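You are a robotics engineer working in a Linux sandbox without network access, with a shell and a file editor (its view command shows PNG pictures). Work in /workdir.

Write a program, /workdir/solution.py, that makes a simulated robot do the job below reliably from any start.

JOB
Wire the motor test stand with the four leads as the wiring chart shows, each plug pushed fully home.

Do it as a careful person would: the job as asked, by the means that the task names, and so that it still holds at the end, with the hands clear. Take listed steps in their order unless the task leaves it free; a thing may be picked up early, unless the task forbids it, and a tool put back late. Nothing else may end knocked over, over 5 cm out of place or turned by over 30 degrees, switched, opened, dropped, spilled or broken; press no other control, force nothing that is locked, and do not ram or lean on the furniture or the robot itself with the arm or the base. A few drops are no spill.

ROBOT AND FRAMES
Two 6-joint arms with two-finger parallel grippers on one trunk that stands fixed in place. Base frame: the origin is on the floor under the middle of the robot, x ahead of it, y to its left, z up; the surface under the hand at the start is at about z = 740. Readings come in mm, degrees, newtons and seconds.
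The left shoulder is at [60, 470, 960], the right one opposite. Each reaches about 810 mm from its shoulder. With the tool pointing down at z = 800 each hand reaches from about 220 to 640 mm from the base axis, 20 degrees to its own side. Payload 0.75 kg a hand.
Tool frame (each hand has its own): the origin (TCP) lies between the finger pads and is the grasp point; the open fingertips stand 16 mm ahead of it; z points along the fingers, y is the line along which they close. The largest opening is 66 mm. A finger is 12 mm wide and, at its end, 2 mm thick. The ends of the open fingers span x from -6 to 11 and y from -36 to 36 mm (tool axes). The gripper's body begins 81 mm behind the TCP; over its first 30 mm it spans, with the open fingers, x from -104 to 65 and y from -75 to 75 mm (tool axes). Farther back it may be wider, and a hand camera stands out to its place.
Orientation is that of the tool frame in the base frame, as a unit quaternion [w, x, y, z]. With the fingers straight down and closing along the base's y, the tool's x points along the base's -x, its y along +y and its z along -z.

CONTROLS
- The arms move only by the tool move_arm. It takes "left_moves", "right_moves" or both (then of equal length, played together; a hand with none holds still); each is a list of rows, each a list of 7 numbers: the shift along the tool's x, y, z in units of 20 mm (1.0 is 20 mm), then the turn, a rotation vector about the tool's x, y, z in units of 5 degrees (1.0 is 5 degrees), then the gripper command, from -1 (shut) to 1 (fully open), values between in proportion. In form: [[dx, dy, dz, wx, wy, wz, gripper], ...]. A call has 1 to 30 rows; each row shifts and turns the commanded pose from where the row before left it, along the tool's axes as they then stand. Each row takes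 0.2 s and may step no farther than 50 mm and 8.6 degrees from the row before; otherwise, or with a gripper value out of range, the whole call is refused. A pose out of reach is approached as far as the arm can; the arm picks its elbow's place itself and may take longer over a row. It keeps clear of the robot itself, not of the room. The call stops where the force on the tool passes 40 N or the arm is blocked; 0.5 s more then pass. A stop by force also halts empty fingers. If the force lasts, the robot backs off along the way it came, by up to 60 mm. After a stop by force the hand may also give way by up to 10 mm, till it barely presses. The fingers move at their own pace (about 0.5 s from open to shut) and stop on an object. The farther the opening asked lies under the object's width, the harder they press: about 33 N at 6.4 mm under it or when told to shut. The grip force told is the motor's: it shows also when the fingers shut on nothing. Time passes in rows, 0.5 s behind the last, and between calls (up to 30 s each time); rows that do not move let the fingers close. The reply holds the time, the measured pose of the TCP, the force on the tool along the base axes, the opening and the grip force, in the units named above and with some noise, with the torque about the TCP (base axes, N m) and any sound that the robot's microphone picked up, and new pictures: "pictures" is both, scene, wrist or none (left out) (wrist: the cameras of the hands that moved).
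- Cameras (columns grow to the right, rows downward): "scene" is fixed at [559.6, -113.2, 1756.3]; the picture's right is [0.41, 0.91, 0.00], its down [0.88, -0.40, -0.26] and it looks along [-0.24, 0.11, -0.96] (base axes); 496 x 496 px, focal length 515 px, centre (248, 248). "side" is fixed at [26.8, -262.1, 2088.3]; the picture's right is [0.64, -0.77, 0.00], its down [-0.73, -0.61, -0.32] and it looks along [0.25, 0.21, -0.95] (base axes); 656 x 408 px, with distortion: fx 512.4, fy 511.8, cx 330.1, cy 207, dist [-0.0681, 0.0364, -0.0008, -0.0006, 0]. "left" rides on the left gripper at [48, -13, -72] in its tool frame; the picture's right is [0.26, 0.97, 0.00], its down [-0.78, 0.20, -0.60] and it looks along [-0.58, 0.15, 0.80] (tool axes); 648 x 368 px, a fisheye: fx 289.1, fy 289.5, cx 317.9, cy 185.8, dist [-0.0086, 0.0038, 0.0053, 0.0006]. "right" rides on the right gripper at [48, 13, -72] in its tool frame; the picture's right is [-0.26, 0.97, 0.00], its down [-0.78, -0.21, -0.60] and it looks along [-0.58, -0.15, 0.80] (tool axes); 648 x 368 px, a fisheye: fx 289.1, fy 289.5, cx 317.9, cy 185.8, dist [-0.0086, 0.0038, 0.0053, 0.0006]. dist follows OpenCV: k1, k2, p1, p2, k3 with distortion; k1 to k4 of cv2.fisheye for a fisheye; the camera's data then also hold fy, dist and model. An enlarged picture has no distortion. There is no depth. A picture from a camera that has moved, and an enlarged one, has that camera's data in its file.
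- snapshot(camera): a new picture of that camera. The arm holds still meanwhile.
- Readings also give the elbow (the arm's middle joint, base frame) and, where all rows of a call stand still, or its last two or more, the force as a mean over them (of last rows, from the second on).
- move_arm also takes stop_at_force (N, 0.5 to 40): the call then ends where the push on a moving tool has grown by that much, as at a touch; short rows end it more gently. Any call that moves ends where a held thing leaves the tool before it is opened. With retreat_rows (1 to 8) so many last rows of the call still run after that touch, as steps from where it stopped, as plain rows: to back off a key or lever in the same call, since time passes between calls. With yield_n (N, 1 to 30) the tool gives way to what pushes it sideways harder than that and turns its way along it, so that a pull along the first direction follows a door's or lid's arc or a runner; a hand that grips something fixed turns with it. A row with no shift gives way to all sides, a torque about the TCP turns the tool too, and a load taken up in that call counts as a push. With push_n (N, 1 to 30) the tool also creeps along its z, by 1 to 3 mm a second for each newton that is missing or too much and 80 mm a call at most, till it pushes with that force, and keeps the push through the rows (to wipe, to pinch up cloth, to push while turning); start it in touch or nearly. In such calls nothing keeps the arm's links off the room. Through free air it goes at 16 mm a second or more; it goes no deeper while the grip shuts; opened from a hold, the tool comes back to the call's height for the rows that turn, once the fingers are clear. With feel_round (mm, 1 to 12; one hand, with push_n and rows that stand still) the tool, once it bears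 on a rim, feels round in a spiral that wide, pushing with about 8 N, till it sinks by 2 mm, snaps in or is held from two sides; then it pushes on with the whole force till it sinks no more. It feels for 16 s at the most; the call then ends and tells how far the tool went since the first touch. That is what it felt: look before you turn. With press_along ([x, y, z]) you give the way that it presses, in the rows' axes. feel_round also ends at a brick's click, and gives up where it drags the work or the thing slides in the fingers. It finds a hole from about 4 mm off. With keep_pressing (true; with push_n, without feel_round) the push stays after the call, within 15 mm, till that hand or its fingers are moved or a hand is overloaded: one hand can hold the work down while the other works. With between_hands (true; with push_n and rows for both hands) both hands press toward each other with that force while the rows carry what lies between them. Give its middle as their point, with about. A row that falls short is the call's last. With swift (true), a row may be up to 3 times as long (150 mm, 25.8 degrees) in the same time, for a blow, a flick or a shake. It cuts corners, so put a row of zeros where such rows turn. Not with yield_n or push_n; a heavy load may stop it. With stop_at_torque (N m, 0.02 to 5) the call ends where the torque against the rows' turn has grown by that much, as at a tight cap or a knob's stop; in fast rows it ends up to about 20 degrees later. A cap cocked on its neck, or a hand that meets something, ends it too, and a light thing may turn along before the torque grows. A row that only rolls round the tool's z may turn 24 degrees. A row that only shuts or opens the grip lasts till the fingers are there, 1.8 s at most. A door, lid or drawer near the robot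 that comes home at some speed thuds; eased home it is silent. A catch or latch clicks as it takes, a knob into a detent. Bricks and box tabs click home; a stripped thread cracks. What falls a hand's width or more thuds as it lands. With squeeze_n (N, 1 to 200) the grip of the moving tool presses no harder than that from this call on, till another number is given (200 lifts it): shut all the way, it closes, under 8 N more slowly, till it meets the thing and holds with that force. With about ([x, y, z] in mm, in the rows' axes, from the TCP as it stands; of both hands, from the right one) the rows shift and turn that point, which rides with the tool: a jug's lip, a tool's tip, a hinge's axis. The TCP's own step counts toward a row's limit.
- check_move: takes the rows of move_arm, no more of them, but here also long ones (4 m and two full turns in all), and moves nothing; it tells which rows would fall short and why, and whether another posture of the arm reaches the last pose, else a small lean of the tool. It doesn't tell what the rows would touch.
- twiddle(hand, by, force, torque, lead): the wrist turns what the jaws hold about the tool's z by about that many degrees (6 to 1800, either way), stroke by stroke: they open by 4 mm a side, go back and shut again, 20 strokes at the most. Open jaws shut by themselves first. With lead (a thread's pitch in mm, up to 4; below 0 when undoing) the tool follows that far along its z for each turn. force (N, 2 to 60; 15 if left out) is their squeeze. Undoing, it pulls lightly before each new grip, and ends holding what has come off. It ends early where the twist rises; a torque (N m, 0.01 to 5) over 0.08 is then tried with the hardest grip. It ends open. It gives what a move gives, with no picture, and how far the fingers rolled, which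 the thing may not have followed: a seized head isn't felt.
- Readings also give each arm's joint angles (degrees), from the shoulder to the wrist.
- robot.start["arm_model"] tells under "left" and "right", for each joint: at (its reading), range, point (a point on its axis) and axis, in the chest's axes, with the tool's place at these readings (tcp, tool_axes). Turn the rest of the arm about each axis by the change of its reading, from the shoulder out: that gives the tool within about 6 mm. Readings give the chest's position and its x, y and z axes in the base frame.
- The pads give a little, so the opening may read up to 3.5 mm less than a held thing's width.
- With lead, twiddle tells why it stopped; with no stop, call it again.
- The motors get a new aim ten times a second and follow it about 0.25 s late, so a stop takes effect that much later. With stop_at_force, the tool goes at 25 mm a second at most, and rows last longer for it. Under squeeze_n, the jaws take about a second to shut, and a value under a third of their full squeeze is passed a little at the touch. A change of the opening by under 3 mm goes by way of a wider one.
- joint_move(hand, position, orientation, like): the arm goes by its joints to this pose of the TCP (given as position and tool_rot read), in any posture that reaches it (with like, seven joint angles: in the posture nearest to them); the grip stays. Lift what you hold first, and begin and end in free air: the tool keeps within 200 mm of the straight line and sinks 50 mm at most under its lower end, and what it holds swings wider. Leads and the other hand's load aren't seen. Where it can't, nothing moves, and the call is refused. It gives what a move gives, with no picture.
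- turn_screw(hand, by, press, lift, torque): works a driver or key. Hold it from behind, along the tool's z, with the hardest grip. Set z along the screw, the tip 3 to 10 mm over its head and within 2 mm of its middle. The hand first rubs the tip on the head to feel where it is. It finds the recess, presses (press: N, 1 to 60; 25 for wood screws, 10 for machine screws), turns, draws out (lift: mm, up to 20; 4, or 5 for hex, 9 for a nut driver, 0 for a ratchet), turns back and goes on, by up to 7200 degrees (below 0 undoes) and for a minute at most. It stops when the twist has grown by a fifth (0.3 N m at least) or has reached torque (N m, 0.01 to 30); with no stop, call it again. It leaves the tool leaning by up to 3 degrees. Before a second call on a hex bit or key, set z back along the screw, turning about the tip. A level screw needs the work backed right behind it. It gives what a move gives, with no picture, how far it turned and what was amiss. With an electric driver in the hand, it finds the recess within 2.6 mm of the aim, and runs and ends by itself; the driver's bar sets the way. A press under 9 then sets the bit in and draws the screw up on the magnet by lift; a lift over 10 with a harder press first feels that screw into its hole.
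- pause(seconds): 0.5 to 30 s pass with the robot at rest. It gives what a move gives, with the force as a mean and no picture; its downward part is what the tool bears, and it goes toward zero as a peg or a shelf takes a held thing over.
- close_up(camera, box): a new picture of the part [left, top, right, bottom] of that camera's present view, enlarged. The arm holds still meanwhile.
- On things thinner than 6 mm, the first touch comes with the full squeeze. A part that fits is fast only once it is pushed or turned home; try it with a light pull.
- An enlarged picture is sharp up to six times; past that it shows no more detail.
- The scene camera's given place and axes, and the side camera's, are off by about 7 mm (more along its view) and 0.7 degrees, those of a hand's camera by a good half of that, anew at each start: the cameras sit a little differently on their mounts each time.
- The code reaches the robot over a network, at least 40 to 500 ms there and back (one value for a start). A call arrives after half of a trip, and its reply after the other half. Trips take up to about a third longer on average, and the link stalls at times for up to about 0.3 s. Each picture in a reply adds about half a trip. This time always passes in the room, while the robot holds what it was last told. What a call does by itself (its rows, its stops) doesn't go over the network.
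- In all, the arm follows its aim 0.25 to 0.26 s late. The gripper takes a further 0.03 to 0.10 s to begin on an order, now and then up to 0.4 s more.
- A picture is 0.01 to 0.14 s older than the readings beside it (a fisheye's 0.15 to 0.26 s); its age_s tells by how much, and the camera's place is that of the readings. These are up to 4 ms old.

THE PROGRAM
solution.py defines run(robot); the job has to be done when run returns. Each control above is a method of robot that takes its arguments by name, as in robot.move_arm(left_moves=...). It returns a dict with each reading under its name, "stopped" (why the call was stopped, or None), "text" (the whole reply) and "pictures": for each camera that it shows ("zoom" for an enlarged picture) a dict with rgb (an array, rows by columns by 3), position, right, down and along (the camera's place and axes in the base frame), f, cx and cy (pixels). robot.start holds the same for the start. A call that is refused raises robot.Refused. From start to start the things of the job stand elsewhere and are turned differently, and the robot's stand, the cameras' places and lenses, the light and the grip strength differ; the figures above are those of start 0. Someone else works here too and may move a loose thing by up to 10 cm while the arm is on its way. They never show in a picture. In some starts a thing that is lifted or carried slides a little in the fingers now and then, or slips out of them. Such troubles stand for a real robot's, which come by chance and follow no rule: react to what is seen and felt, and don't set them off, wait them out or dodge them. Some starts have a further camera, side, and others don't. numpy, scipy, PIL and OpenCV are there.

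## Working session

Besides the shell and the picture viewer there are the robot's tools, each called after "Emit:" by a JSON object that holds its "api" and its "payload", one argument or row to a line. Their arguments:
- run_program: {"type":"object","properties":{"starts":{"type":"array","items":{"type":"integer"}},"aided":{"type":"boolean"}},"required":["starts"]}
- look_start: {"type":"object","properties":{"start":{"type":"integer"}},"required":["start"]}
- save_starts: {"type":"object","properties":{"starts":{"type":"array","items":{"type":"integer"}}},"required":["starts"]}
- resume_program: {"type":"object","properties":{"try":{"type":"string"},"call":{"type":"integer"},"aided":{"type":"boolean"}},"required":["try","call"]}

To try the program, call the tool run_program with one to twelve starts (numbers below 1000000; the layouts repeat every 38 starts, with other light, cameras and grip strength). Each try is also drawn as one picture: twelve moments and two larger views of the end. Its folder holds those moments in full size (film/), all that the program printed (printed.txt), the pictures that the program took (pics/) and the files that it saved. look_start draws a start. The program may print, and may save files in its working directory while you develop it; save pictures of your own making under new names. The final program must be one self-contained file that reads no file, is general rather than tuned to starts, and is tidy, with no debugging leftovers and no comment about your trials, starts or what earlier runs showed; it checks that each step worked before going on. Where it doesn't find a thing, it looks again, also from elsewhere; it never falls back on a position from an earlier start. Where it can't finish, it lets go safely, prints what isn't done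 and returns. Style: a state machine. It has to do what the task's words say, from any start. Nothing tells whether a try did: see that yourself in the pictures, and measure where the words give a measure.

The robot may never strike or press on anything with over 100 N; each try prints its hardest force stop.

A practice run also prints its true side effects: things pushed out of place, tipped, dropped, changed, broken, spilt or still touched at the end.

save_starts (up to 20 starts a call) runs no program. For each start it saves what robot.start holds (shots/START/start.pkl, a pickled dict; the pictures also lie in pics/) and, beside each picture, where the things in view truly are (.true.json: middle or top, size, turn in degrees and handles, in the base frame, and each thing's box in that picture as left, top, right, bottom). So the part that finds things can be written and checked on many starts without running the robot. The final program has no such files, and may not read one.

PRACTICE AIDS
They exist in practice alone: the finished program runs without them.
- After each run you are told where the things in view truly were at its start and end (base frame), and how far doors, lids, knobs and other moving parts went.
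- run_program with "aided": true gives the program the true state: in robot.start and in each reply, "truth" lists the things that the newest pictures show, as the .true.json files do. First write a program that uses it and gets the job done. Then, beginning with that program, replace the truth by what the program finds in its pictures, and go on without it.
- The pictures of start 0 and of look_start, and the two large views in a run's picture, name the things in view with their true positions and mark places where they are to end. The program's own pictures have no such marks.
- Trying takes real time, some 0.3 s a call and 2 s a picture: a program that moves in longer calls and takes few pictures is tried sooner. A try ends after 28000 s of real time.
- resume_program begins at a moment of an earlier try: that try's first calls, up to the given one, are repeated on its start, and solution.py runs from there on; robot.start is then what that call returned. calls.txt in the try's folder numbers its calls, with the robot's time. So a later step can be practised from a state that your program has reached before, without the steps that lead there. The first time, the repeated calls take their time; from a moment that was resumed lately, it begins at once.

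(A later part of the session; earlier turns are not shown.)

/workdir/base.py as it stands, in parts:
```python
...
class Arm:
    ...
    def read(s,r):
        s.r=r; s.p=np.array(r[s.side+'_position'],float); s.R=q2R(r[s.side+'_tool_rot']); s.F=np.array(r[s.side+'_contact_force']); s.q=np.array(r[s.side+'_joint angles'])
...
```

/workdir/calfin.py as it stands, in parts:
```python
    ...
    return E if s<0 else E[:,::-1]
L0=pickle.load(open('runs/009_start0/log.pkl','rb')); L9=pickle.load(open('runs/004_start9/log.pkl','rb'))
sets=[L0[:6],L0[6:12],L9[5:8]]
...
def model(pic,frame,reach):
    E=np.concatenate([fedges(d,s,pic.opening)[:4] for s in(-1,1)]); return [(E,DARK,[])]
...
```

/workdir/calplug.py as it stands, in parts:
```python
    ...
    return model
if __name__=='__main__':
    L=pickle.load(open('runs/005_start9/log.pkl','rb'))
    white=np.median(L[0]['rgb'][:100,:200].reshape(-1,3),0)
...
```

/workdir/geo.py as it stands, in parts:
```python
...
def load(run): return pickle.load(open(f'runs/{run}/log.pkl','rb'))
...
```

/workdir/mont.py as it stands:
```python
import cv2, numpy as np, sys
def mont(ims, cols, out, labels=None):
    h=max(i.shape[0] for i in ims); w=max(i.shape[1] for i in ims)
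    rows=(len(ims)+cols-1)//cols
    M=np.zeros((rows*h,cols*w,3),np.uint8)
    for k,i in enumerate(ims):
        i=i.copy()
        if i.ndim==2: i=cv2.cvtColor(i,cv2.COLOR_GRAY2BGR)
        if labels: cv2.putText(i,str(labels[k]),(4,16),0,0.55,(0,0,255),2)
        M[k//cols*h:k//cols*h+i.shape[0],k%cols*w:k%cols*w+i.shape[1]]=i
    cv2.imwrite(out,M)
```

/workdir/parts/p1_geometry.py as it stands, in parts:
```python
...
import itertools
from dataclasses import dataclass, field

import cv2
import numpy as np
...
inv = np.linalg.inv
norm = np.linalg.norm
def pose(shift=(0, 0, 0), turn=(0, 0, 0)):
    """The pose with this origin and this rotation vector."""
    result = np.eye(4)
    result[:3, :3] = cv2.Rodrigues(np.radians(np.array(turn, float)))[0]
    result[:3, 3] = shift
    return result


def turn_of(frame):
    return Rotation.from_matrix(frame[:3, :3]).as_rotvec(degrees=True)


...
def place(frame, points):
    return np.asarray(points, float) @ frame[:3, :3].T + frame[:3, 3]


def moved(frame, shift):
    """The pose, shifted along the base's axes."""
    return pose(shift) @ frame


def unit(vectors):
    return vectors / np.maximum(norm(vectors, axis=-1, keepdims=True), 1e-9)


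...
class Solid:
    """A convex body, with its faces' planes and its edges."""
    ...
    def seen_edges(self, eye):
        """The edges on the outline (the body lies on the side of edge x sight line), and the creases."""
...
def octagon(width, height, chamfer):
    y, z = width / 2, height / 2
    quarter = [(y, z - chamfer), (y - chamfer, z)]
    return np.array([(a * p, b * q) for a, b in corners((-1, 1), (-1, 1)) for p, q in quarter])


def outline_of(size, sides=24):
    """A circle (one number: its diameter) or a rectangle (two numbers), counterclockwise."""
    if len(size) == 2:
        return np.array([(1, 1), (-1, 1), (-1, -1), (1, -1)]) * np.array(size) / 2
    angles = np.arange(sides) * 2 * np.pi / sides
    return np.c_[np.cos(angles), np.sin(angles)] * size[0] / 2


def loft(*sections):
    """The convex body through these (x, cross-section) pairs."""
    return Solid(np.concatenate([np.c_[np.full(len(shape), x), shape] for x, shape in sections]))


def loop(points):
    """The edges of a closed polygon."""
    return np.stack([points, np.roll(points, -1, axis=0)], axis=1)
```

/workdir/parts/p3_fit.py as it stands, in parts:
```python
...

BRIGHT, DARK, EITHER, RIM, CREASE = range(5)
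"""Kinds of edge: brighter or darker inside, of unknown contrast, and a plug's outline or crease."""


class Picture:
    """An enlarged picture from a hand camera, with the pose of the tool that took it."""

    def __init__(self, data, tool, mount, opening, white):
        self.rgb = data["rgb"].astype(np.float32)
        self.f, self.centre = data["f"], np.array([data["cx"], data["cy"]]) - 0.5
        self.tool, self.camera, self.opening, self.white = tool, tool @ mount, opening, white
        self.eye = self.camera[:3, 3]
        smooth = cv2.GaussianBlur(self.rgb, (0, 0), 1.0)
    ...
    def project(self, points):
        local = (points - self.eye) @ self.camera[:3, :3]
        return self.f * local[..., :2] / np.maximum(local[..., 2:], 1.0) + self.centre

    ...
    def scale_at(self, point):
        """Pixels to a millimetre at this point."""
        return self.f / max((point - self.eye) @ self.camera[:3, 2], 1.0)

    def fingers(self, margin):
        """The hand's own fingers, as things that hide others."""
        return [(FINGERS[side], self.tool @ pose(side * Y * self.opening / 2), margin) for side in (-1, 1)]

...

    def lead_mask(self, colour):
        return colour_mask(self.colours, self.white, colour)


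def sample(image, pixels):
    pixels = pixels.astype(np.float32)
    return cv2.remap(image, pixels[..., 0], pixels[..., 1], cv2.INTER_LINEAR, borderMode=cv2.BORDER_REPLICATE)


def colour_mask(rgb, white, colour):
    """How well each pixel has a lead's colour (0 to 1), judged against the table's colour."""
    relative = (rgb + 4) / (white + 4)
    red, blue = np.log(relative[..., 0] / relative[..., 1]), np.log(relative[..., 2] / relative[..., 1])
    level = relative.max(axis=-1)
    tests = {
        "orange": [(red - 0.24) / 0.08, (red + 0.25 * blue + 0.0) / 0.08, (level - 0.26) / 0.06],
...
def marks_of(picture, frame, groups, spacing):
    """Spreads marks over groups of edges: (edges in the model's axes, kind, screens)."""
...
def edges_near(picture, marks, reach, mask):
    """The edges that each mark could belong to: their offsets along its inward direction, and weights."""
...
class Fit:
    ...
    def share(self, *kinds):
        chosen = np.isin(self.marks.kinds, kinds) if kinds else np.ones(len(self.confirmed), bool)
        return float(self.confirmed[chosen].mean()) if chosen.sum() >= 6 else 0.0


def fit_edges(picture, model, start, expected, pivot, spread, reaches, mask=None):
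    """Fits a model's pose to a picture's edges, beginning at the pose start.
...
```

View /workdir/v/a.png

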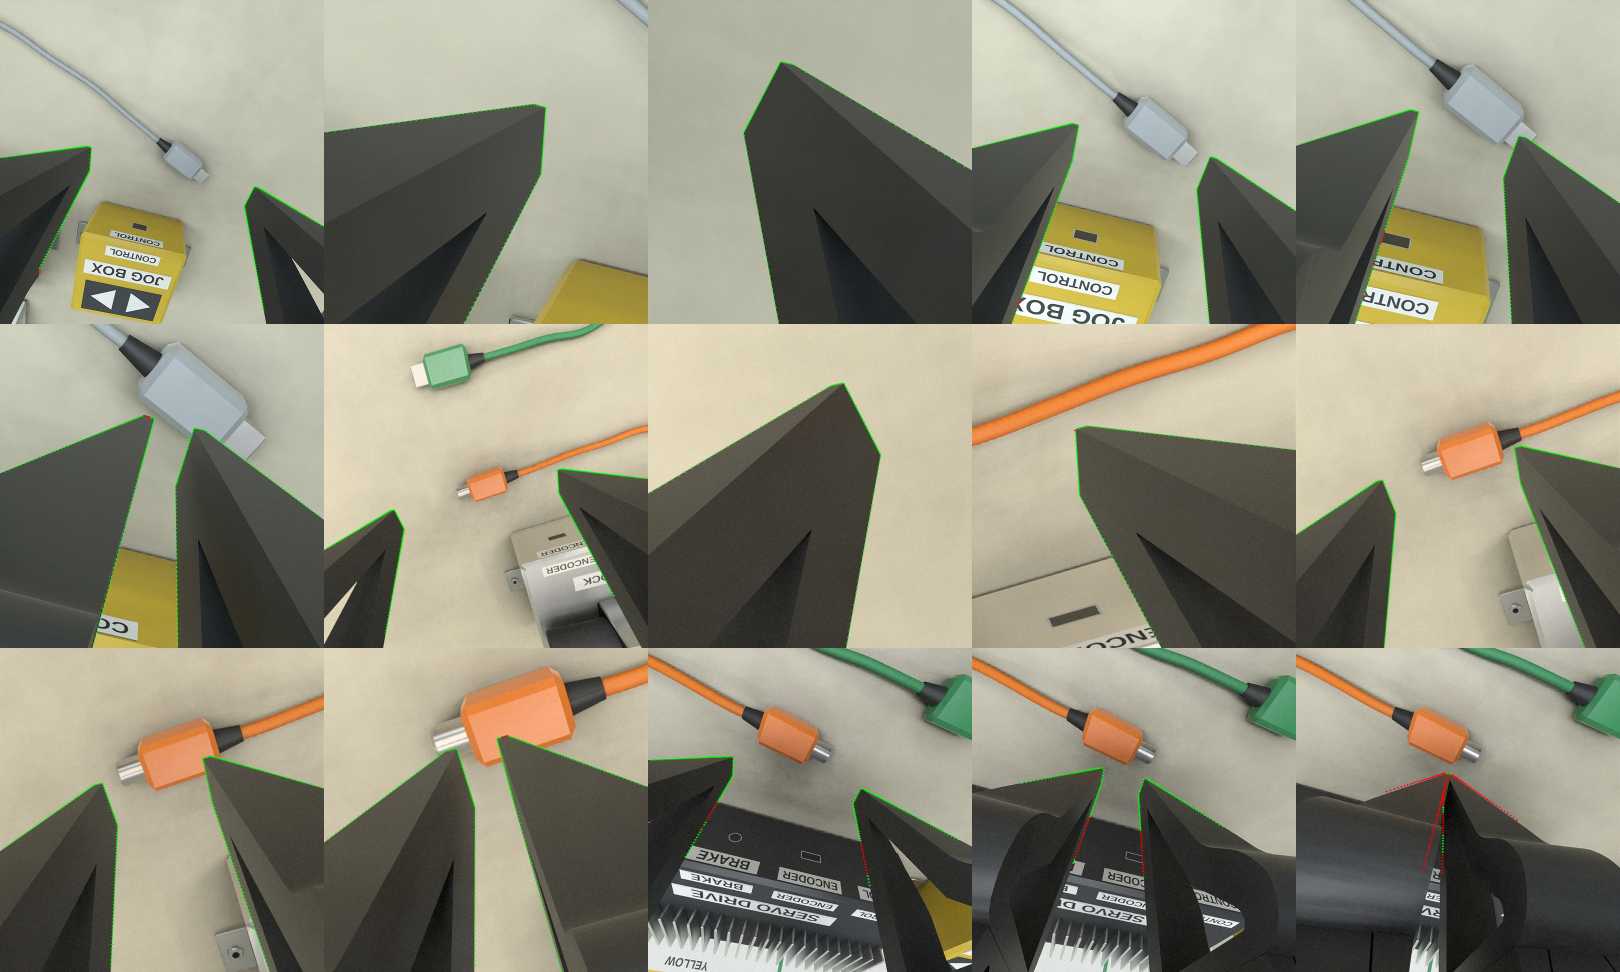

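```bash
cd /workdir; cat > parts/p2_models.py <<'E'
# ---------------------------------------------------------------------------- what the things look like

BRIGHT, DARK, EITHER, RIM, CREASE = range(5)
"""Kinds of edge: brighter or darker inside, of unknown contrast, and a plug's outline or crease."""

TABLE = 740.0
FINGERTIP = 16.0
FULL_OPENING = 66.0


def finger_section(side, back):
    """A finger's corners this far behind its tip: far inner, near inner, near outer, far outer."""
    far, near, inner, outer = -5 - 0.36 * back, 5 + 0.189 * back, 0.099 * back - 0.11, 0.453 * back + 1.56
    return np.array([(x, side * y, FINGERTIP - back) for x, y in ((far, inner), (near, inner), (near, outer), (far, outer))])


FINGERS = {side: Solid(np.r_[finger_section(side, 0), finger_section(side, 70)]) for side in (-1, 1)}


def finger_edges(picture, frame, reach):
    """The outline of both fingers' ends, as the hand's camera sees it."""
    edges = []
    for side in (-1, 1):
        tip, root = (finger_section(side, back) + side * Y * picture.opening / 2 for back in (0, 35))
        path = np.array([root[0], tip[0], tip[1], tip[2], root[2]])[::-side]
        edges.append(loop(path)[:-1])
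    return [(np.concatenate(edges), DARK, [])]


class PlugShape:
    """A plug. Its origin is the middle of the body's shoulder, and x points along the metal tip."""

    BODY, BOOT = 34.0, 12.0

    def __init__(self, width, height, tip, tip_length, boot):
        self.width, self.height, self.tip_size, self.tip_length = width, height, np.array(tip, float), tip_length
        end, middle = octagon(width - 5, height - 5, 1.7), octagon(width, height, 2.5)
        self.body = loft((0, end), (-2.5, middle), (2.5 - self.BODY, middle), (-self.BODY, end))
        self.tip = loft((0, outline_of(tip)), (tip_length, outline_of(tip)))
        self.boot = loft((-self.BODY, outline_of(boot[:1])), (-self.BODY - self.BOOT, outline_of(boot[1:])))
        self.cable = loft((-self.BODY - self.BOOT, outline_of([7])), (-self.BODY - self.BOOT - 25, outline_of([12])))

    def screens(self, frame, margin):
        return [(solid, frame, margin) for solid in (self.body, self.tip, self.boot, self.cable)]

    def edges(self, picture, frame, reach, screens=()):
        eye, screens = place(inv(frame), picture.eye), [*screens, *picture.fingers(0.7)]
        outline, creases = self.body.seen_edges(eye)
        before_body = [(self.boot, frame, 0.4), (self.tip, frame, 0.2), (self.cable, frame, 0), *screens]
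        groups = [(outline, RIM, before_body)]
        if reach < 17:
            groups.append((self.tip.seen_edges(eye)[0], EITHER, [(self.body, frame, 0.3), *screens]))
            groups.append((self.boot.seen_edges(eye)[0], DARK, [(self.body, frame, -0.3), (self.cable, frame, 0), *screens]))
        if reach < 10:
            groups.append((creases, CREASE, before_body))
        return groups


PLUGS = {
    "orange": PlugShape(21, 21, [12], 11, [11, 7.5]),
    "yellow": PlugShape(16, 16, [7], 11, [9.5, 5.7]),
    "green": PlugShape(23, 14, [14, 5], 10, [10, 6.5]),
    "grey": PlugShape(21, 17, [12, 8], 10.5, [9.7, 6]),
}
E
python - <<'E'
s=open('/workdir/parts/p3_fit.py').read()
s=s.replace('''BRIGHT, DARK, EITHER, RIM, CREASE = range(5)
"""Kinds of edge: brighter or darker inside, of unknown contrast, and a plug's outline or crease."""


''','')
s=s.replace('''    def lead_mask(self, colour):
        return colour_mask(self.colours, self.white, colour)
''','''    def lead_mask(self, colour):
        return colour_mask(self.colours, self.white, colour)

    @cached_property
    def edge_maps(self):
        """At half size: how well an edge lies near each pixel, for 16 directions and 8 unsigned ones."""
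        dx, dy = (slope.mean(axis=2) for slope in self.slopes)
        strength = np.maximum(np.hypot(dx, dy) - 2 * self.noise, 0)
        strength, direction = strength / (strength + 4 * self.noise), np.arctan2(dy, dx)
        maps = [strength * np.clip(6 * np.cos(direction - k * np.pi / 8) - 4.8, 0, 1).astype(np.float32) for k in range(16)]
        maps = [cv2.dilate(each, np.ones((3, 3)))[::2, ::2] for each in maps]
        maps += [np.maximum(maps[k], maps[k + 8]) for k in range(8)]
        maps = [cv2.GaussianBlur(each, (0, 0), 0.8) - cv2.blur(each, (21, 21)) for each in maps]
        return np.pad(np.array(maps), ((0, 0), (MAP_BORDER,) * 2, (MAP_BORDER,) * 2))
''')
s=s.replace('''class Picture:''','''MAP_BORDER = 160


class Picture:''')
s+='''

def match_outline(picture, model, frame, radius, count=1):
    """Slides, turns and scales a model's outline over a picture: the best (score, pose) pairs."""
    marks = marks_of(picture, frame, model(picture, frame, 20), 12)
    if len(marks.points) < 12:
        return []
    middle, reach = marks.points.mean(axis=0), int(min(radius / 2, MAP_BORDER - 50))
    sight, found = unit(middle - picture.eye), []
    angles = np.arctan2(marks.inward[:, 1], marks.inward[:, 0]) + np.pi * (marks.kinds == DARK)
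    for twist, further in itertools.product(np.arange(-7.5, 8, 2.5), (-0.1, -0.05, 0, 0.05, 0.1)):
        change = pose(middle + further * (middle - picture.eye), twist * sight) @ pose(-middle)
        pixels = np.round(picture.project(place(change, marks.points)) / 2).astype(int) + MAP_BORDER - reach
        pixels = np.clip(pixels, 0, picture.edge_maps.shape[1] - 2 * reach - 1)
        layers = np.round((angles + np.radians(twist)) * 8 / np.pi).astype(int)
        layers = np.where(marks.kinds <= DARK, layers % 16, 16 + layers % 8)
        score = sum(picture.edge_maps[k, v:v + 2 * reach + 1, u:u + 2 * reach + 1] for k, (u, v) in zip(layers, pixels))
        peaks = np.argwhere(score >= cv2.dilate(score, np.ones((9, 9))))
        for v, u in peaks[np.argsort(-score[tuple(peaks.T)])[:count]]:
            slide = 2 * np.array([u - reach, v - reach]) / picture.scale_at(place(change, middle))
            found.append((float(score[v, u]), moved(change @ frame, picture.camera[:3, :2] @ slide)))
    best = []
    for score, candidate in sorted(found, key=lambda each: -each[0]):
        if all(norm(picture.project(candidate[:3, 3]) - picture.project(other[:3, 3])) > 10 for _, other in best):
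            best.append((score, candidate))
    return best[:count]
'''
open('/workdir/parts/p3_fit.py','w').write(s)
s=open('/workdir/parts/p1_geometry.py').read()
s=s.replace('from dataclasses import dataclass, field\n','from dataclasses import dataclass, field\nfrom functools import cached_property, partial\n')
open('/workdir/parts/p1_geometry.py','w').write(s)
E
cat > dv.py <<'E'
import pickle,sys,glob,time
for f in sorted(glob.glob('/workdir/parts/p[0-9]*.py')): exec(compile(open(f).read(),f,'exec'))
from mont import mont
from scipy.optimize import least_squares
np.set_printoptions(precision=2,suppress=True,linewidth=160)
def campose(c):
    T=np.eye(4); T[:3,:3]=Rotation.from_matrix(np.array([c['right'],c['down'],c['along']]).T).as_matrix(); T[:3,3]=c['position']; return T
def toolpose(c):
    T=np.eye(4); T[:3,:3]=c['R']; T[:3,3]=c['p']; return T
def draw(pic,marks,conf=None,size=648,im=None):
    if im is None: im=(255*(pic.rgb[...,::-1]/255)**.8).astype(np.uint8).copy()
    for i,p in enumerate(marks.pixels):
        cv2.circle(im,(int(p[0]*16),int(p[1]*16)),int(18*(648/size)**.7),(0,255,0) if conf is None or conf[i]>.5 else (0,0,255),-1,cv2.LINE_AA,4)
    return cv2.resize(im,(size,size),interpolation=cv2.INTER_AREA)
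E
cat > caldev.py <<'E'
from dv import *
SOCK={'servo':[('o',-90),('y',-30),('g',30),('c',90)],'motor':[('o',60),('y',0),('g',-60)],'jog':[('c',0)]}
NAMES='W z0 z1 ch lw la lb tw ta tb nw na nb o y gw gh cw chh ch2 lx'.split()
def edges(dev,d):
    p=dict(zip(NAMES,d)); G=[]
    size={'o':[p['o']],'y':[p['y']],'g':[p['gw'],p['gh']],'c':[p['cw'],p['chh']]}
    lab=BRIGHT if dev=='servo' else EITHER
    for k,y in SOCK[dev]:
        o=outline_of(size[k],16); G.append((loop(np.c_[0*o[:,0],y+o[:,0],o[:,1]][::-1]),DARK))
        o=outline_of([p['lw'],p['lb']-p['la']]); G.append((loop(np.c_[0*o[:,0]+p['lx'],y+o[:,0],o[:,1]+(p['la']+p['lb'])/2][::-1]),lab))
        o=outline_of([p['tb']-p['ta'],p['tw']]); G.append((loop(np.c_[o[:,0]+(p['ta']+p['tb'])/2,y+o[:,1],0*o[:,0]+p['z1']]),BRIGHT))
    o=outline_of([p['nb']-p['na'],p['nw']]); G.append((loop(np.c_[o[:,0]+(p['na']+p['nb'])/2,o[:,1],0*o[:,0]+p['z1']]),BRIGHT))
    w=p['W']/2-p['ch']
    G.append((np.array([[(0,w,p['z1']-p['ch']),(0,-w,p['z1']-p['ch'])]]),EITHER))
    G.append((np.array([[(p['ch2'],-w,p['z1']),(p['ch2'],w,p['z1'])]]),EITHER))
    G.append((np.array([[(0,-w,p['z0']),(0,w,p['z0'])]]),DARK))
    G.append((np.array([[(4,-w,p['z1']),(60,-w,p['z1'])],[(4,w,p['z1']),(60,w,p['z1'])]]),EITHER))
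    return G
def mkd(dev,d):
    G=edges(dev,d)
    return lambda pic,frame,reach:[(e,k,pic.fingers(2)) for e,k in G]
if __name__=='__main__':
    L9=pickle.load(open('runs/005_start9/log.pkl','rb')); L0=pickle.load(open('runs/009_start0/log.pkl','rb'))
    def P(c,off): return Picture(c,toolpose(c),pose(off)@inv(toolpose(c))@campose(c),c['w'],np.ones(3)*150)
    o9=[-6.7,3.2,5.8]; o0=[0,0,-2.8]
    data={'servo':[(L9[i],o9,[528,150,776]) for i in(0,1,2,3,4,5)]+[(L0[i],o0,[486,96,776]) for i in range(12,27)],
          'motor':[(L9[i],o0,[535,-173,774]) for i in range(21,26)]+[(L0[i],o0,[486,-219,774]) for i in range(30,38)],
          'jog':[(L9[i],o9,[525,350,780]) for i in(2,6,7,8)]+[(L0[i],o0,[486,305,774]) for i in (0,3,17)]}
    D={'servo':[256,-34,30,3,46,16,27,46,6,17,120,24,40,12.8,7.6,15,6,12.8,8.8,3,0],'motor':[200,-34,30,3,46,16,27,46,6,17,120,24,40,12.8,7.6,15,6,12.8,8.8,3,0],'jog':[90,-34,30,3,46,16,27,46,6,17,76,24,40,12.8,7.6,15,6,12.8,8.8,3,0]}
    for dev in sys.argv[1:]:
        ims=[]; d=np.array(D[dev],float); pics=[];T=[]
        for c,off,p in data[dev]:
            pic=P(c,off); t0=time.time(); T0=pose(p)
            cand=match_outline(pic,mkd(dev,d),T0,30*pic.scale_at(T0[:3,3]),4); t1=time.time()
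            fits=[fit_edges(pic,mkd(dev,d),f,T0,pic.tool,[20,20,20,4,4,4],[16,9,6,4]) for s,f in cand]
            if not fits: continue
            f=max(fits,key=lambda f:(f.confirmed-.3).sum())
            print([(round(s),round(g.share(),2)) for (s,_),g in zip(cand,fits)],f.frame[:3,3],turn_of(f.frame),round(t1-t0,2),round(time.time()-t1,2))
            if f.share()>.4: pics.append(pic); T.append(f.frame)
        for it in range(6):
            obs=[]
            for k,pic in enumerate(pics):
                G=edges(dev,d); E=np.concatenate([e for e,_ in G])
                M=marks_of(pic,T[k],mkd(dev,d)(pic,T[k],5),5); off,w=edges_near(pic,M,9 if it<3 else 4,None)
                sc=w*np.exp(-.5*(off/(4 if it<2 else 2))**2); j=sc.argmax(1); ok=sc.max(1)>.15
                loc=place(inv(T[k]),M.points)
                dirs=E[:,1]-E[:,0]; t=np.clip(((loc[:,None]-E[:,0])*dirs).sum(2)/(dirs**2).sum(1),0,1); dist=norm(E[:,0]+t[...,None]*dirs-loc[:,None],axis=2); e=dist.argmin(1)
                obs.append((e[ok],t[np.arange(len(e)),e][ok],(M.pixels+off[np.arange(len(j)),j][:,None]*M.inward)[ok],M.inward[ok],np.where(e[ok]>=len(E)-3,.2,1)))
                if it==5: ims.append(draw(pic,M,sc.max(1)*3*(abs(off[np.arange(len(j)),j])<1.3),400))
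            n=len(d)
            def res(x):
                dd=x[:n]; E=np.concatenate([e for e,_ in edges(dev,dd)]); r=[]
                for k,(idx,t,px,nn,wt) in enumerate(obs):
                    e=x[n+6*k:n+6+6*k]; Pp=place(T[k]@pose(e[:3],e[3:]),E[idx,0]*(1-t[:,None])+E[idx,1]*t[:,None])
                    r.append(((pics[k].project(Pp)-px)*nn).sum(1)*wt)
                return np.concatenate(r+[(dd-D[dev])*.3,[(dd[4]-46)*300] if dev=='jog' else []])
            s=least_squares(res,np.r_[d,np.zeros(6*len(T))],loss='soft_l1',f_scale=.5,max_nfev=8); d=s.x[:n]
            for k in range(len(T)): e=s.x[n+6*k:n+6+6*k]; T[k]=T[k]@pose(e[:3],e[3:])
        print(dev,' '.join(f'{a}={b:.2f}' for a,b in zip(NAMES,d)),np.median(abs(s.fun)))
        mont(ims,5,f'v/{dev}.png')
E
export OMP_NUM_THREADS=1; (python caldev.py servo > /tmp/s.txt & python caldev.py motor jog; wait; cat /tmp/s.txt)
```

```text
[(73, 0.94), (45, 0.68), (44, 0.7), (34, 0.7)] [ 534.33 -172.22  770.26] [-0.42 -0.09  0.5 ] 0.26 0.15
[(75, 0.95), (41, 0.64), (36, 0.6), (28, 0.61)] [ 536.37 -174.73  774.02] [-0.48 -0.14  0.62] 0.19 0.13
[(76, 0.94), (50, 0.66), (50, 0.67), (34, 0.63)] [ 539.46 -169.2   772.85] [-0.46 -0.82 -0.14] 0.21 0.15
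[(64, 0.96), (33, 0.63), (31, 0.6), (31, 0.6)] [ 532.32 -178.1   773.36] [-0.91  0.7   0.38] 0.19 0.13
[(106, 0.86), (62, 0.66), (56, 0.62), (53, 0.59)] [ 540.64 -179.24  778.43] [-1.13 -1.16 -0.88] 0.22 0.17
[(66, 0.74), (59, 0.54), (55, 0.74), (53, 0.42)] [ 478.44 -214.48  769.96] [-2.81  0.17  3.45] 0.3 0.12
[(68, 0.74), (60, 0.74), (58, 0.74), (55, 0.45)] [ 473.85 -211.91  768.88] [-2.37  0.12  3.69] 0.26 0.13
[(56, 0.74), (56, 0.74), (51, 0.74), (47, 0.74)] [ 483.28 -214.85  777.16] [-3.8  -1.15  3.08] 0.31 0.13
[(138, 0.64), (133, 0.64), (124, 0.37), (118, 0.41)] [ 482.83 -214.75  773.43] [-3.81 -0.16  2.85] 0.36 0.21
[(134, 0.69), (113, 0.53), (109, 0.54), (104, 0.46)] [ 478.6  -213.47  772.19] [-2.72 -0.31  3.61] 0.33 0.17
[(141, 0.74), (96, 0.74), (93, 0.47), (92, 0.49)] [ 488.8  -214.97  780.89] [-3.09 -0.85  2.7 ] 0.35 0.17
[(58, 0.79), (52, 0.79), (46, 0.58), (43, 0.79)] [ 487.44 -213.64  785.59] [-1.49 -3.17  4.27] 0.29 0.13
[(57, 0.75), (53, 0.75), (42, 0.56), (40, 0.57)] [ 489.53 -211.32  781.46] [-2.32 -1.79  3.55] 0.3 0.13
motor W=200.71 z0=-32.59 z1=30.40 ch=3.16 lw=46.01 la=16.05 lb=27.26 tw=46.06 ta=6.28 tb=16.41 nw=120.06 na=24.80 nb=40.01 o=13.08 y=7.94 gw=15.18 gh=5.96 cw=12.80 chh=8.80 ch2=2.92 lx=-0.02 0.10126341159420352
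[(32, 1.0), (22, 0.62), (16, 0.57), (16, 0.57)] [542.25 381.69 783.53] [ 3.73 -1.3  -0.96] 0.11 0.08
[(48, 0.94), (48, 0.93), (45, 0.69), (44, 0.69)] [548.95 359.39 794.25] [ 1.33 -4.05 -2.95] 0.26 0.15
[(78, 0.91), (60, 0.78), (60, 0.78), (59, 0.91)] [549.16 354.77 792.28] [ 0.58 -3.98 -2.61] 0.28 0.17
[(52, 0.51), (51, 0.51), (48, 0.58), (44, 0.42)] [531.28 372.29 795.39] [ 1.99 -2.93 -1.98] 0.28 0.15
[(51, 0.73), (27, 0.51), (23, 0.52), (22, 0.43)] [482.36 321.38 774.67] [ 1.06  0.47 -1.48] 0.16 0.11
[(38, 0.76), (33, 0.73), (30, 0.75), (28, 0.56)] [480.83 320.97 777.39] [ 1.16 -0.34 -1.76] 0.15 0.1
[(23, 0.89), (16, 0.76), (14, 0.47), (12, 0.7)] [488.   323.36 781.45] [ 2.4  -1.53 -0.97] 0.13 0.08
jog W=90.79 z0=-33.82 z1=30.45 ch=3.39 lw=46.00 la=15.98 lb=27.07 tw=46.03 ta=5.67 tb=16.18 nw=76.22 na=24.79 nb=40.33 o=12.80 y=7.60 gw=15.00 gh=6.00 cw=12.78 chh=9.13 ch2=2.49 lx=-0.03 0.16191602376119835
[(73, 0.82), (49, 0.82), (46, 0.6), (44, 0.54)] [540.97 158.3  778.68] [ 2.49 -2.06 -2.23] 0.26 0.16
[(75, 0.81), (47, 0.81), (41, 0.51), (38, 0.48)] [543.55 157.92 789.44] [ 3.19 -2.96 -0.49] 0.18 0.15
[(56, 0.85), (41, 0.85), (27, 0.85), (27, 0.57)] [537.86 157.11 769.32] [ 3.63 -1.64 -1.04] 0.22 0.14
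[(61, 0.74), (36, 0.5), (34, 0.43), (32, 0.48)] [529.38 147.52 765.84] [ 3.45 -0.75 -1.66] 0.2 0.16
[(92, 0.75), (46, 0.47), (46, 0.56), (43, 0.44)] [541.18 157.19 792.48] [ 2.9  -2.81 -0.74] 0.21 0.22
[(97, 0.82), (59, 0.56), (58, 0.54), (52, 0.82)] [546.52 146.21 790.82] [ 2.68 -3.61 -0.6 ] 0.26 0.17
[(88, 0.6), (64, 0.6), (62, 0.6), (62, 0.6)] [480.96  96.61 774.44] [ 1.16  1.66 -2.01] 0.33 0.15
[(92, 0.64), (80, 0.64), (70, 0.63), (66, 0.42)] [478.81  95.13 773.32] [ 1.69  0.82 -1.34] 0.34 0.16
[(79, 0.5), (56, 0.33), (56, 0.5), (54, 0.49)] [482.71  98.82 774.35] [ 1.21  2.07 -1.64] 0.43 0.18
[(100, 0.63), (68, 0.48), (67, 0.63), (67, 0.63)] [484.55  95.6  776.84] [ 1.48 -0.84 -1.67] 0.36 0.16
[(86, 0.68), (57, 0.68), (52, 0.44), (50, 0.68)] [481.68  97.48 772.46] [ 0.99 -0.47 -1.71] 0.33 0.17
[(87, 0.67), (47, 0.69), (43, 0.4), (43, 0.46)] [483.57  98.65 773.99] [ 1.29 -0.78 -1.64] 0.23 0.18
[(153, 0.57), (135, 0.57), (121, 0.43), (116, 0.43)] [482.99  95.83 777.13] [ 1.9  0.5 -1.1] 0.36 0.2
[(157, 0.61), (129, 0.61), (117, 0.43), (114, 0.43)] [481.59  94.94 775.65] [ 2.04  0.52 -1.12] 0.44 0.22
[(159, 0.76), (111, 0.76), (100, 0.58), (97, 0.52)] [486.66  96.1  779.23] [ 1.83 -0.92 -0.77] 0.32 0.19
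[(146, 0.56), (110, 0.57), (101, 0.56), (97, 0.41)] [482.65  96.5  780.6 ] [3.09 0.85 0.23] 0.32 0.18
[(140, 0.57), (98, 0.61), (97, 0.57), (95, 0.41)] [483.34  94.96 777.9 ] [ 2.1   0.39 -1.02] 0.33 0.19
[(147, 0.72), (99, 0.53), (95, 0.72), (87, 0.55)] [487.58  96.3  781.56] [ 1.75 -1.02 -0.87] 0.29 0.19
[(65, 0.65), (56, 0.65), (52, 0.65), (47, 0.65)] [486.34  96.52 779.16] [ 1.78  1.26 -0.77] 0.31 0.15
[(57, 0.64), (57, 0.64), (50, 0.64), (42, 0.64)] [483.4   95.49 780.21] [ 2.66  1.57 -0.24] 0.33 0.15
[(76, 0.76), (59, 0.76), (53, 0.76), (49, 0.76)] [487.61  96.33 783.67] [ 1.51 -0.93 -1.23] 0.25 0.13
servo W=254.36 z0=-33.36 z1=30.43 ch=3.15 lw=46.04 la=16.10 lb=26.14 tw=46.05 ta=6.21 tb=16.31 nw=120.07 na=24.74 nb=39.88 o=12.91 y=7.73 gw=15.06 gh=5.71 cw=12.84 chh=8.93 ch2=2.87 lx=-0.10 0.06064450584124297
```

```bash
cd /workdir; python -c "
import cv2,numpy as np
a=cv2.imread('v/servo.png'); b=cv2.imread('v/jog.png'); c=cv2.imread('v/motor.png')
cv2.imwrite('v/a.png',np.vstack([a[800:1200],b[:400],c[400:800]]))"
```

```text
(no output)
```

View /workdir/v/a.png

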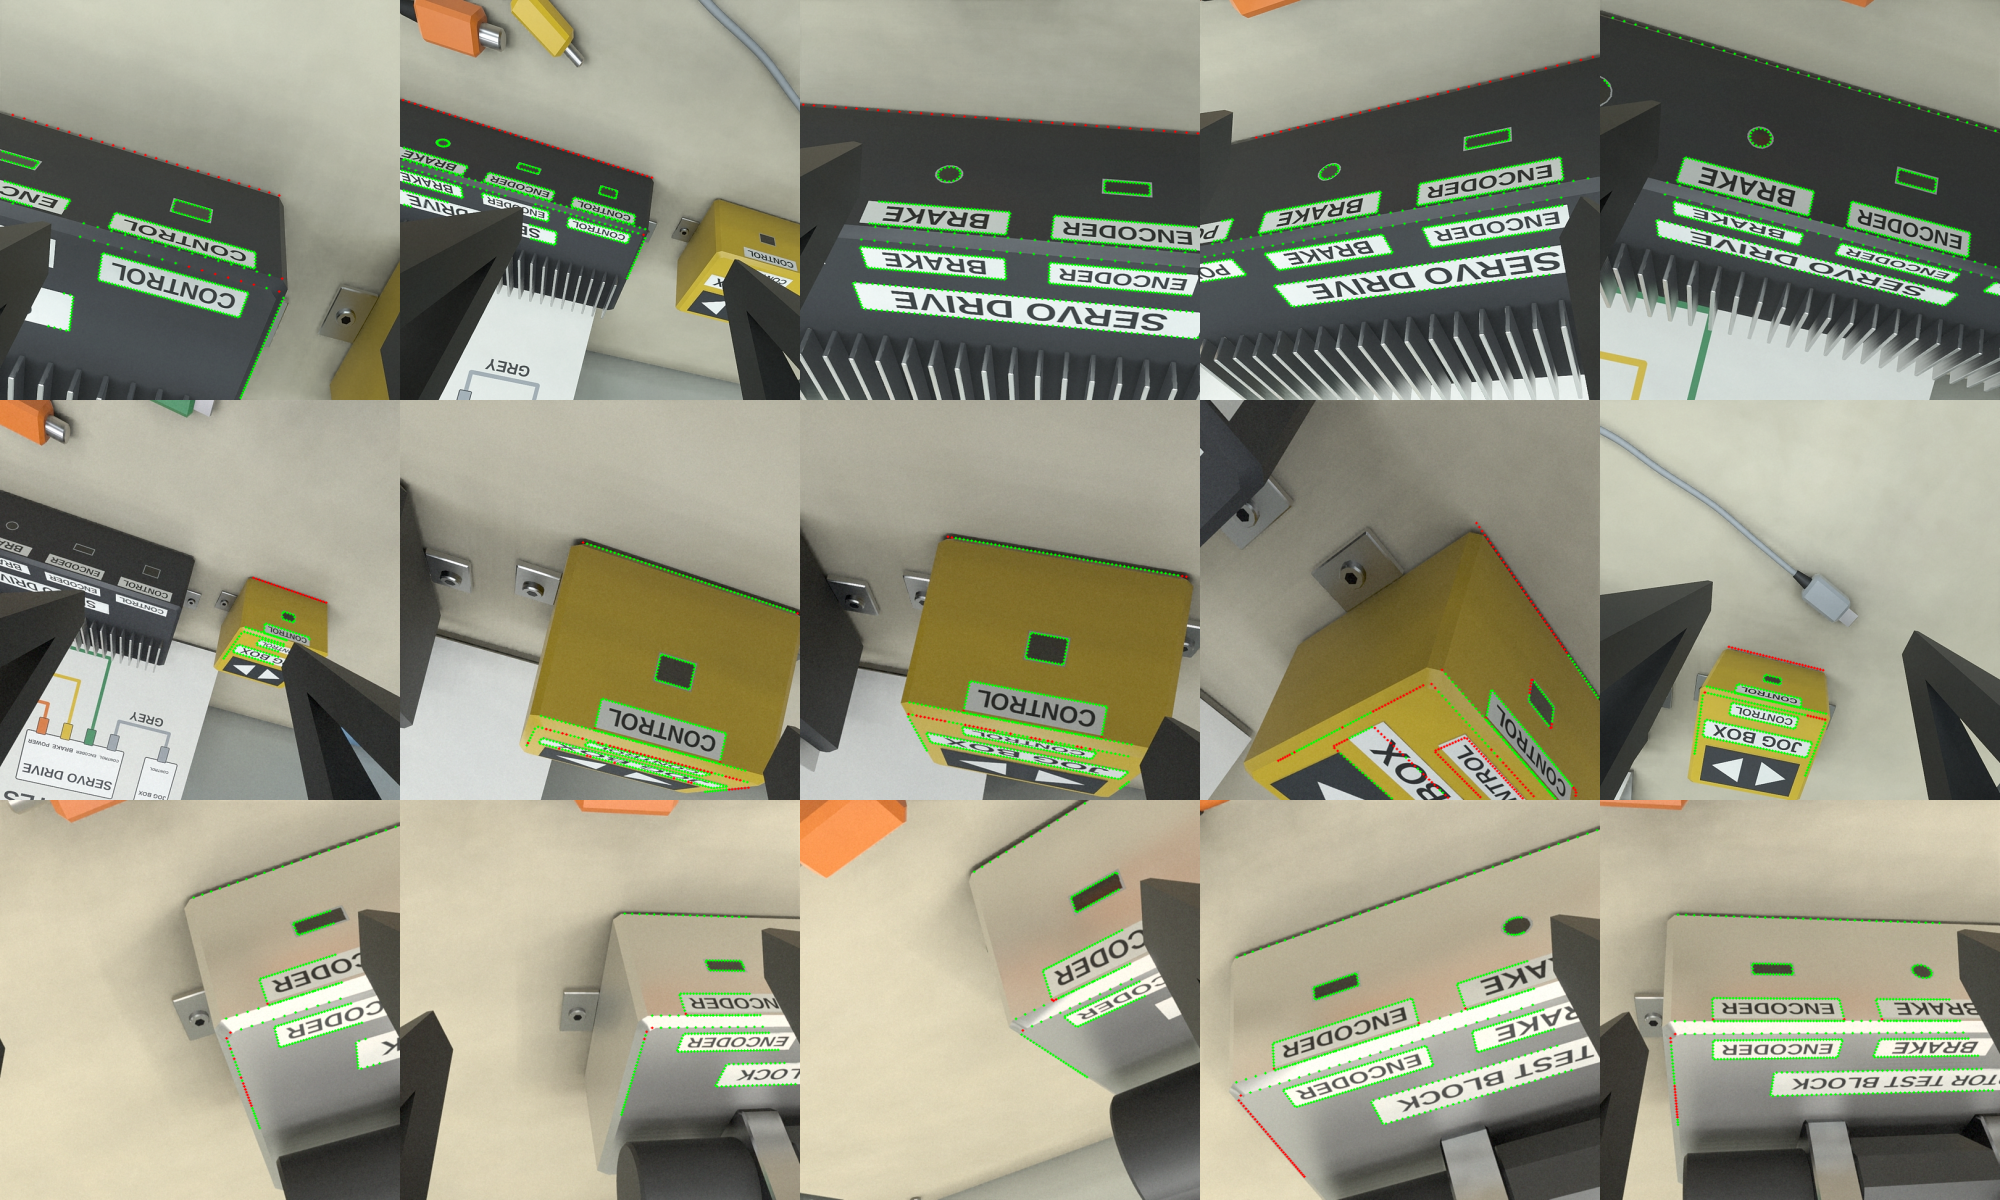

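```bash
cd /workdir; python - <<'E'
import pickle,numpy as np
s=pickle.load(open('shots/0/start.pkl','rb'))
print(s.keys()); 
for side in ('left','right'):
    for k,v in s['arm_model'][side].items(): print(k,v)
print({k:(v if k!='rgb' else 0) for k,v in s['pictures']['left'].items()})
for k in (0,1,2,3,9,20,30):
    s=pickle.load(open(f'shots/{k}/start.pkl','rb')); print(s['chest position'],s['chest axes'],s['left_position'],s['right_position'],s['left_joint angles'],s['left_contact_force'])
E
```

```text
dict_keys(['stopped', 'text', 'clock', 'left_position', 'left_tool_rot', 'left_contact_force', 'left_torque', 'left_gripper_width', 'left_grip_force', 'left_joint angles', 'left_elbow', 'right_position', 'right_tool_rot', 'right_contact_force', 'right_torque', 'right_gripper_width', 'right_grip_force', 'right_joint angles', 'right_elbow', 'chest position', 'chest axes', 'pictures', 'arm_model'])
at [52.31, 19.52, 0.01, 78.59, 0.05, 83.22, 52.13]
range [[-175.0, 175.0], [-104.0, 70.0], [0.0, 0.0], [2.0, 178.0], [-175.0, 175.0], [-105.0, 126.0], [-175.0, 175.0]]
point [[60.0, 470.0, -48.0], [60.0, 470.0, 0.0], [60.0, 470.0, 0.0], [155.6, 346.2, 262.9], [276.6, 189.6, 234.6], [337.2, 111.2, 220.5], [335.6, 113.1, 115.8]]
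axis [[0.0, 0.0, -1.0], [0.7914, 0.6113, 0.0], [0.0, 0.0, 0.0], [0.7914, 0.6113, 0.0], [-0.6052, 0.7835, 0.1411], [0.7913, 0.6114, -0.0009], [0.0148, -0.0178, 0.9997]]
slides [False, False, False, False, False, False, False]
tcp [334.3, 114.8, 20.8]
tool_axes [[-0.9999, 0.0022, 0.0141], [0.0024, 0.9998, 0.0178], [-0.014, 0.0178, -0.9997]]
at [51.55, 14.66, 0.0, 74.92, 0.02, 91.71, 51.32]
range [[-175.0, 175.0], [-104.0, 70.0], [0.0, 0.0], [2.0, 178.0], [-175.0, 175.0], [-105.0, 126.0], [-175.0, 175.0]]
point [[60.0, -470.0, -48.1], [60.0, -470.0, 0.0], [60.0, -470.0, 0.0], [143.0, -365.4, 275.2], [267.4, -208.8, 276.6], [329.6, -130.5, 277.3], [328.1, -132.3, 172.6]]
axis [[0.0, 0.0, 1.0], [-0.7832, 0.6218, 0.0], [0.0, 0.0, 0.0], [-0.7832, 0.6218, 0.0], [0.6218, 0.7832, 0.0073], [-0.7832, 0.6218, 0.0004], [-0.0143, -0.0173, -0.9997]]
slides [False, False, False, False, False, False, False]
tcp [326.8, -133.9, 77.6]
tool_axes [[-0.9999, -0.0031, 0.0136], [-0.0034, 0.9998, -0.0173], [-0.0135, -0.0173, -0.9998]]
{'position': array([ 286.8,  100.7, 1053.9]), 'right': array([-0.2529,  0.9673,  0.0215]), 'down': array([0.7849, 0.1921, 0.5891]), 'along': array([ 0.5657,  0.1658, -0.8078]), 'f': 289.1, 'cx': 317.9, 'cy': 185.8, 'fy': 289.5, 'dist': array([-0.0086,  0.0038,  0.0053,  0.0006]), 'model': 'fisheye', 'age_s': 0.203, 'rgb': 0}
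[0.0, 0.0, 959.9] [[1.0, 0.0, 0.0], [0.0, 1.0, 0.0], [0.0, 0.0, 1.0]] [334.2, 114.9, 981.0] [326.9, -133.9, 1037.8] [52.3, 19.5, 0.0, 78.6, 0.0, 83.2, 52.1] [0.0, -0.1, -0.9]
[-0.1, 0.1, 959.9] [[1.0, 0.0004, 0.0], [-0.0004, 1.0, 0.0], [0.0, 0.0, 1.0]] [340.2, 94.3, 1020.5] [314.1, -162.6, 1076.9] [53.3, 23.3, 0.0, 65.1, 0.0, 92.9, 53.0] [-0.2, 1.3, 0.4]
[0.1, -0.2, 959.9] [[1.0, 0.0, 0.0], [0.0, 1.0, 0.0], [0.0, 0.0, 1.0]] [367.8, 197.9, 1009.3] [322.4, -143.9, 1014.1] [41.5, 11.3, 0.0, 85.1, 0.0, 84.9, 41.2] [-1.1, -0.1, 0.3]
[0.0, 0.0, 960.0] [[1.0, 0.0, 0.0], [0.0, 1.0, 0.0], [0.0, 0.0, 1.0]] [328.4, 129.6, 980.9] [312.8, -164.0, 1073.3] [51.7, 16.5, 0.0, 83.1, 0.0, 81.7, 51.5] [0.6, 0.1, -1.2]
[-0.0, -0.2, 960.0] [[1.0, 0.0004, 0.0], [-0.0004, 1.0, 0.0], [0.0, 0.0, 1.0]] [310.0, 171.3, 1073.9] [344.6, -73.6, 1036.2] [50.1, 6.8, 0.0, 78.8, 0.0, 95.6, 49.9] [-0.4, 1.2, -0.8]
[-0.0, 0.1, 960.0] [[1.0, 0.0004, 0.0], [-0.0004, 1.0, 0.0], [0.0, 0.0, 1.0]] [313.4, 165.6, 1046.9] [331.2, -120.9, 981.0] [50.2, 8.0, 0.0, 82.4, 0.0, 90.9, 50.1] [-0.7, 0.6, 0.0]
[0.0, 0.0, 960.0] [[1.0, 0.0, 0.0], [0.0, 1.0, 0.0], [0.0, 0.0, 1.0]] [273.3, 97.3, 1063.9] [318.8, -152.5, 1031.5] [60.2, 15.0, 0.0, 69.4, 0.0, 96.8, 60.1] [-0.8, -0.9, -0.1]
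```

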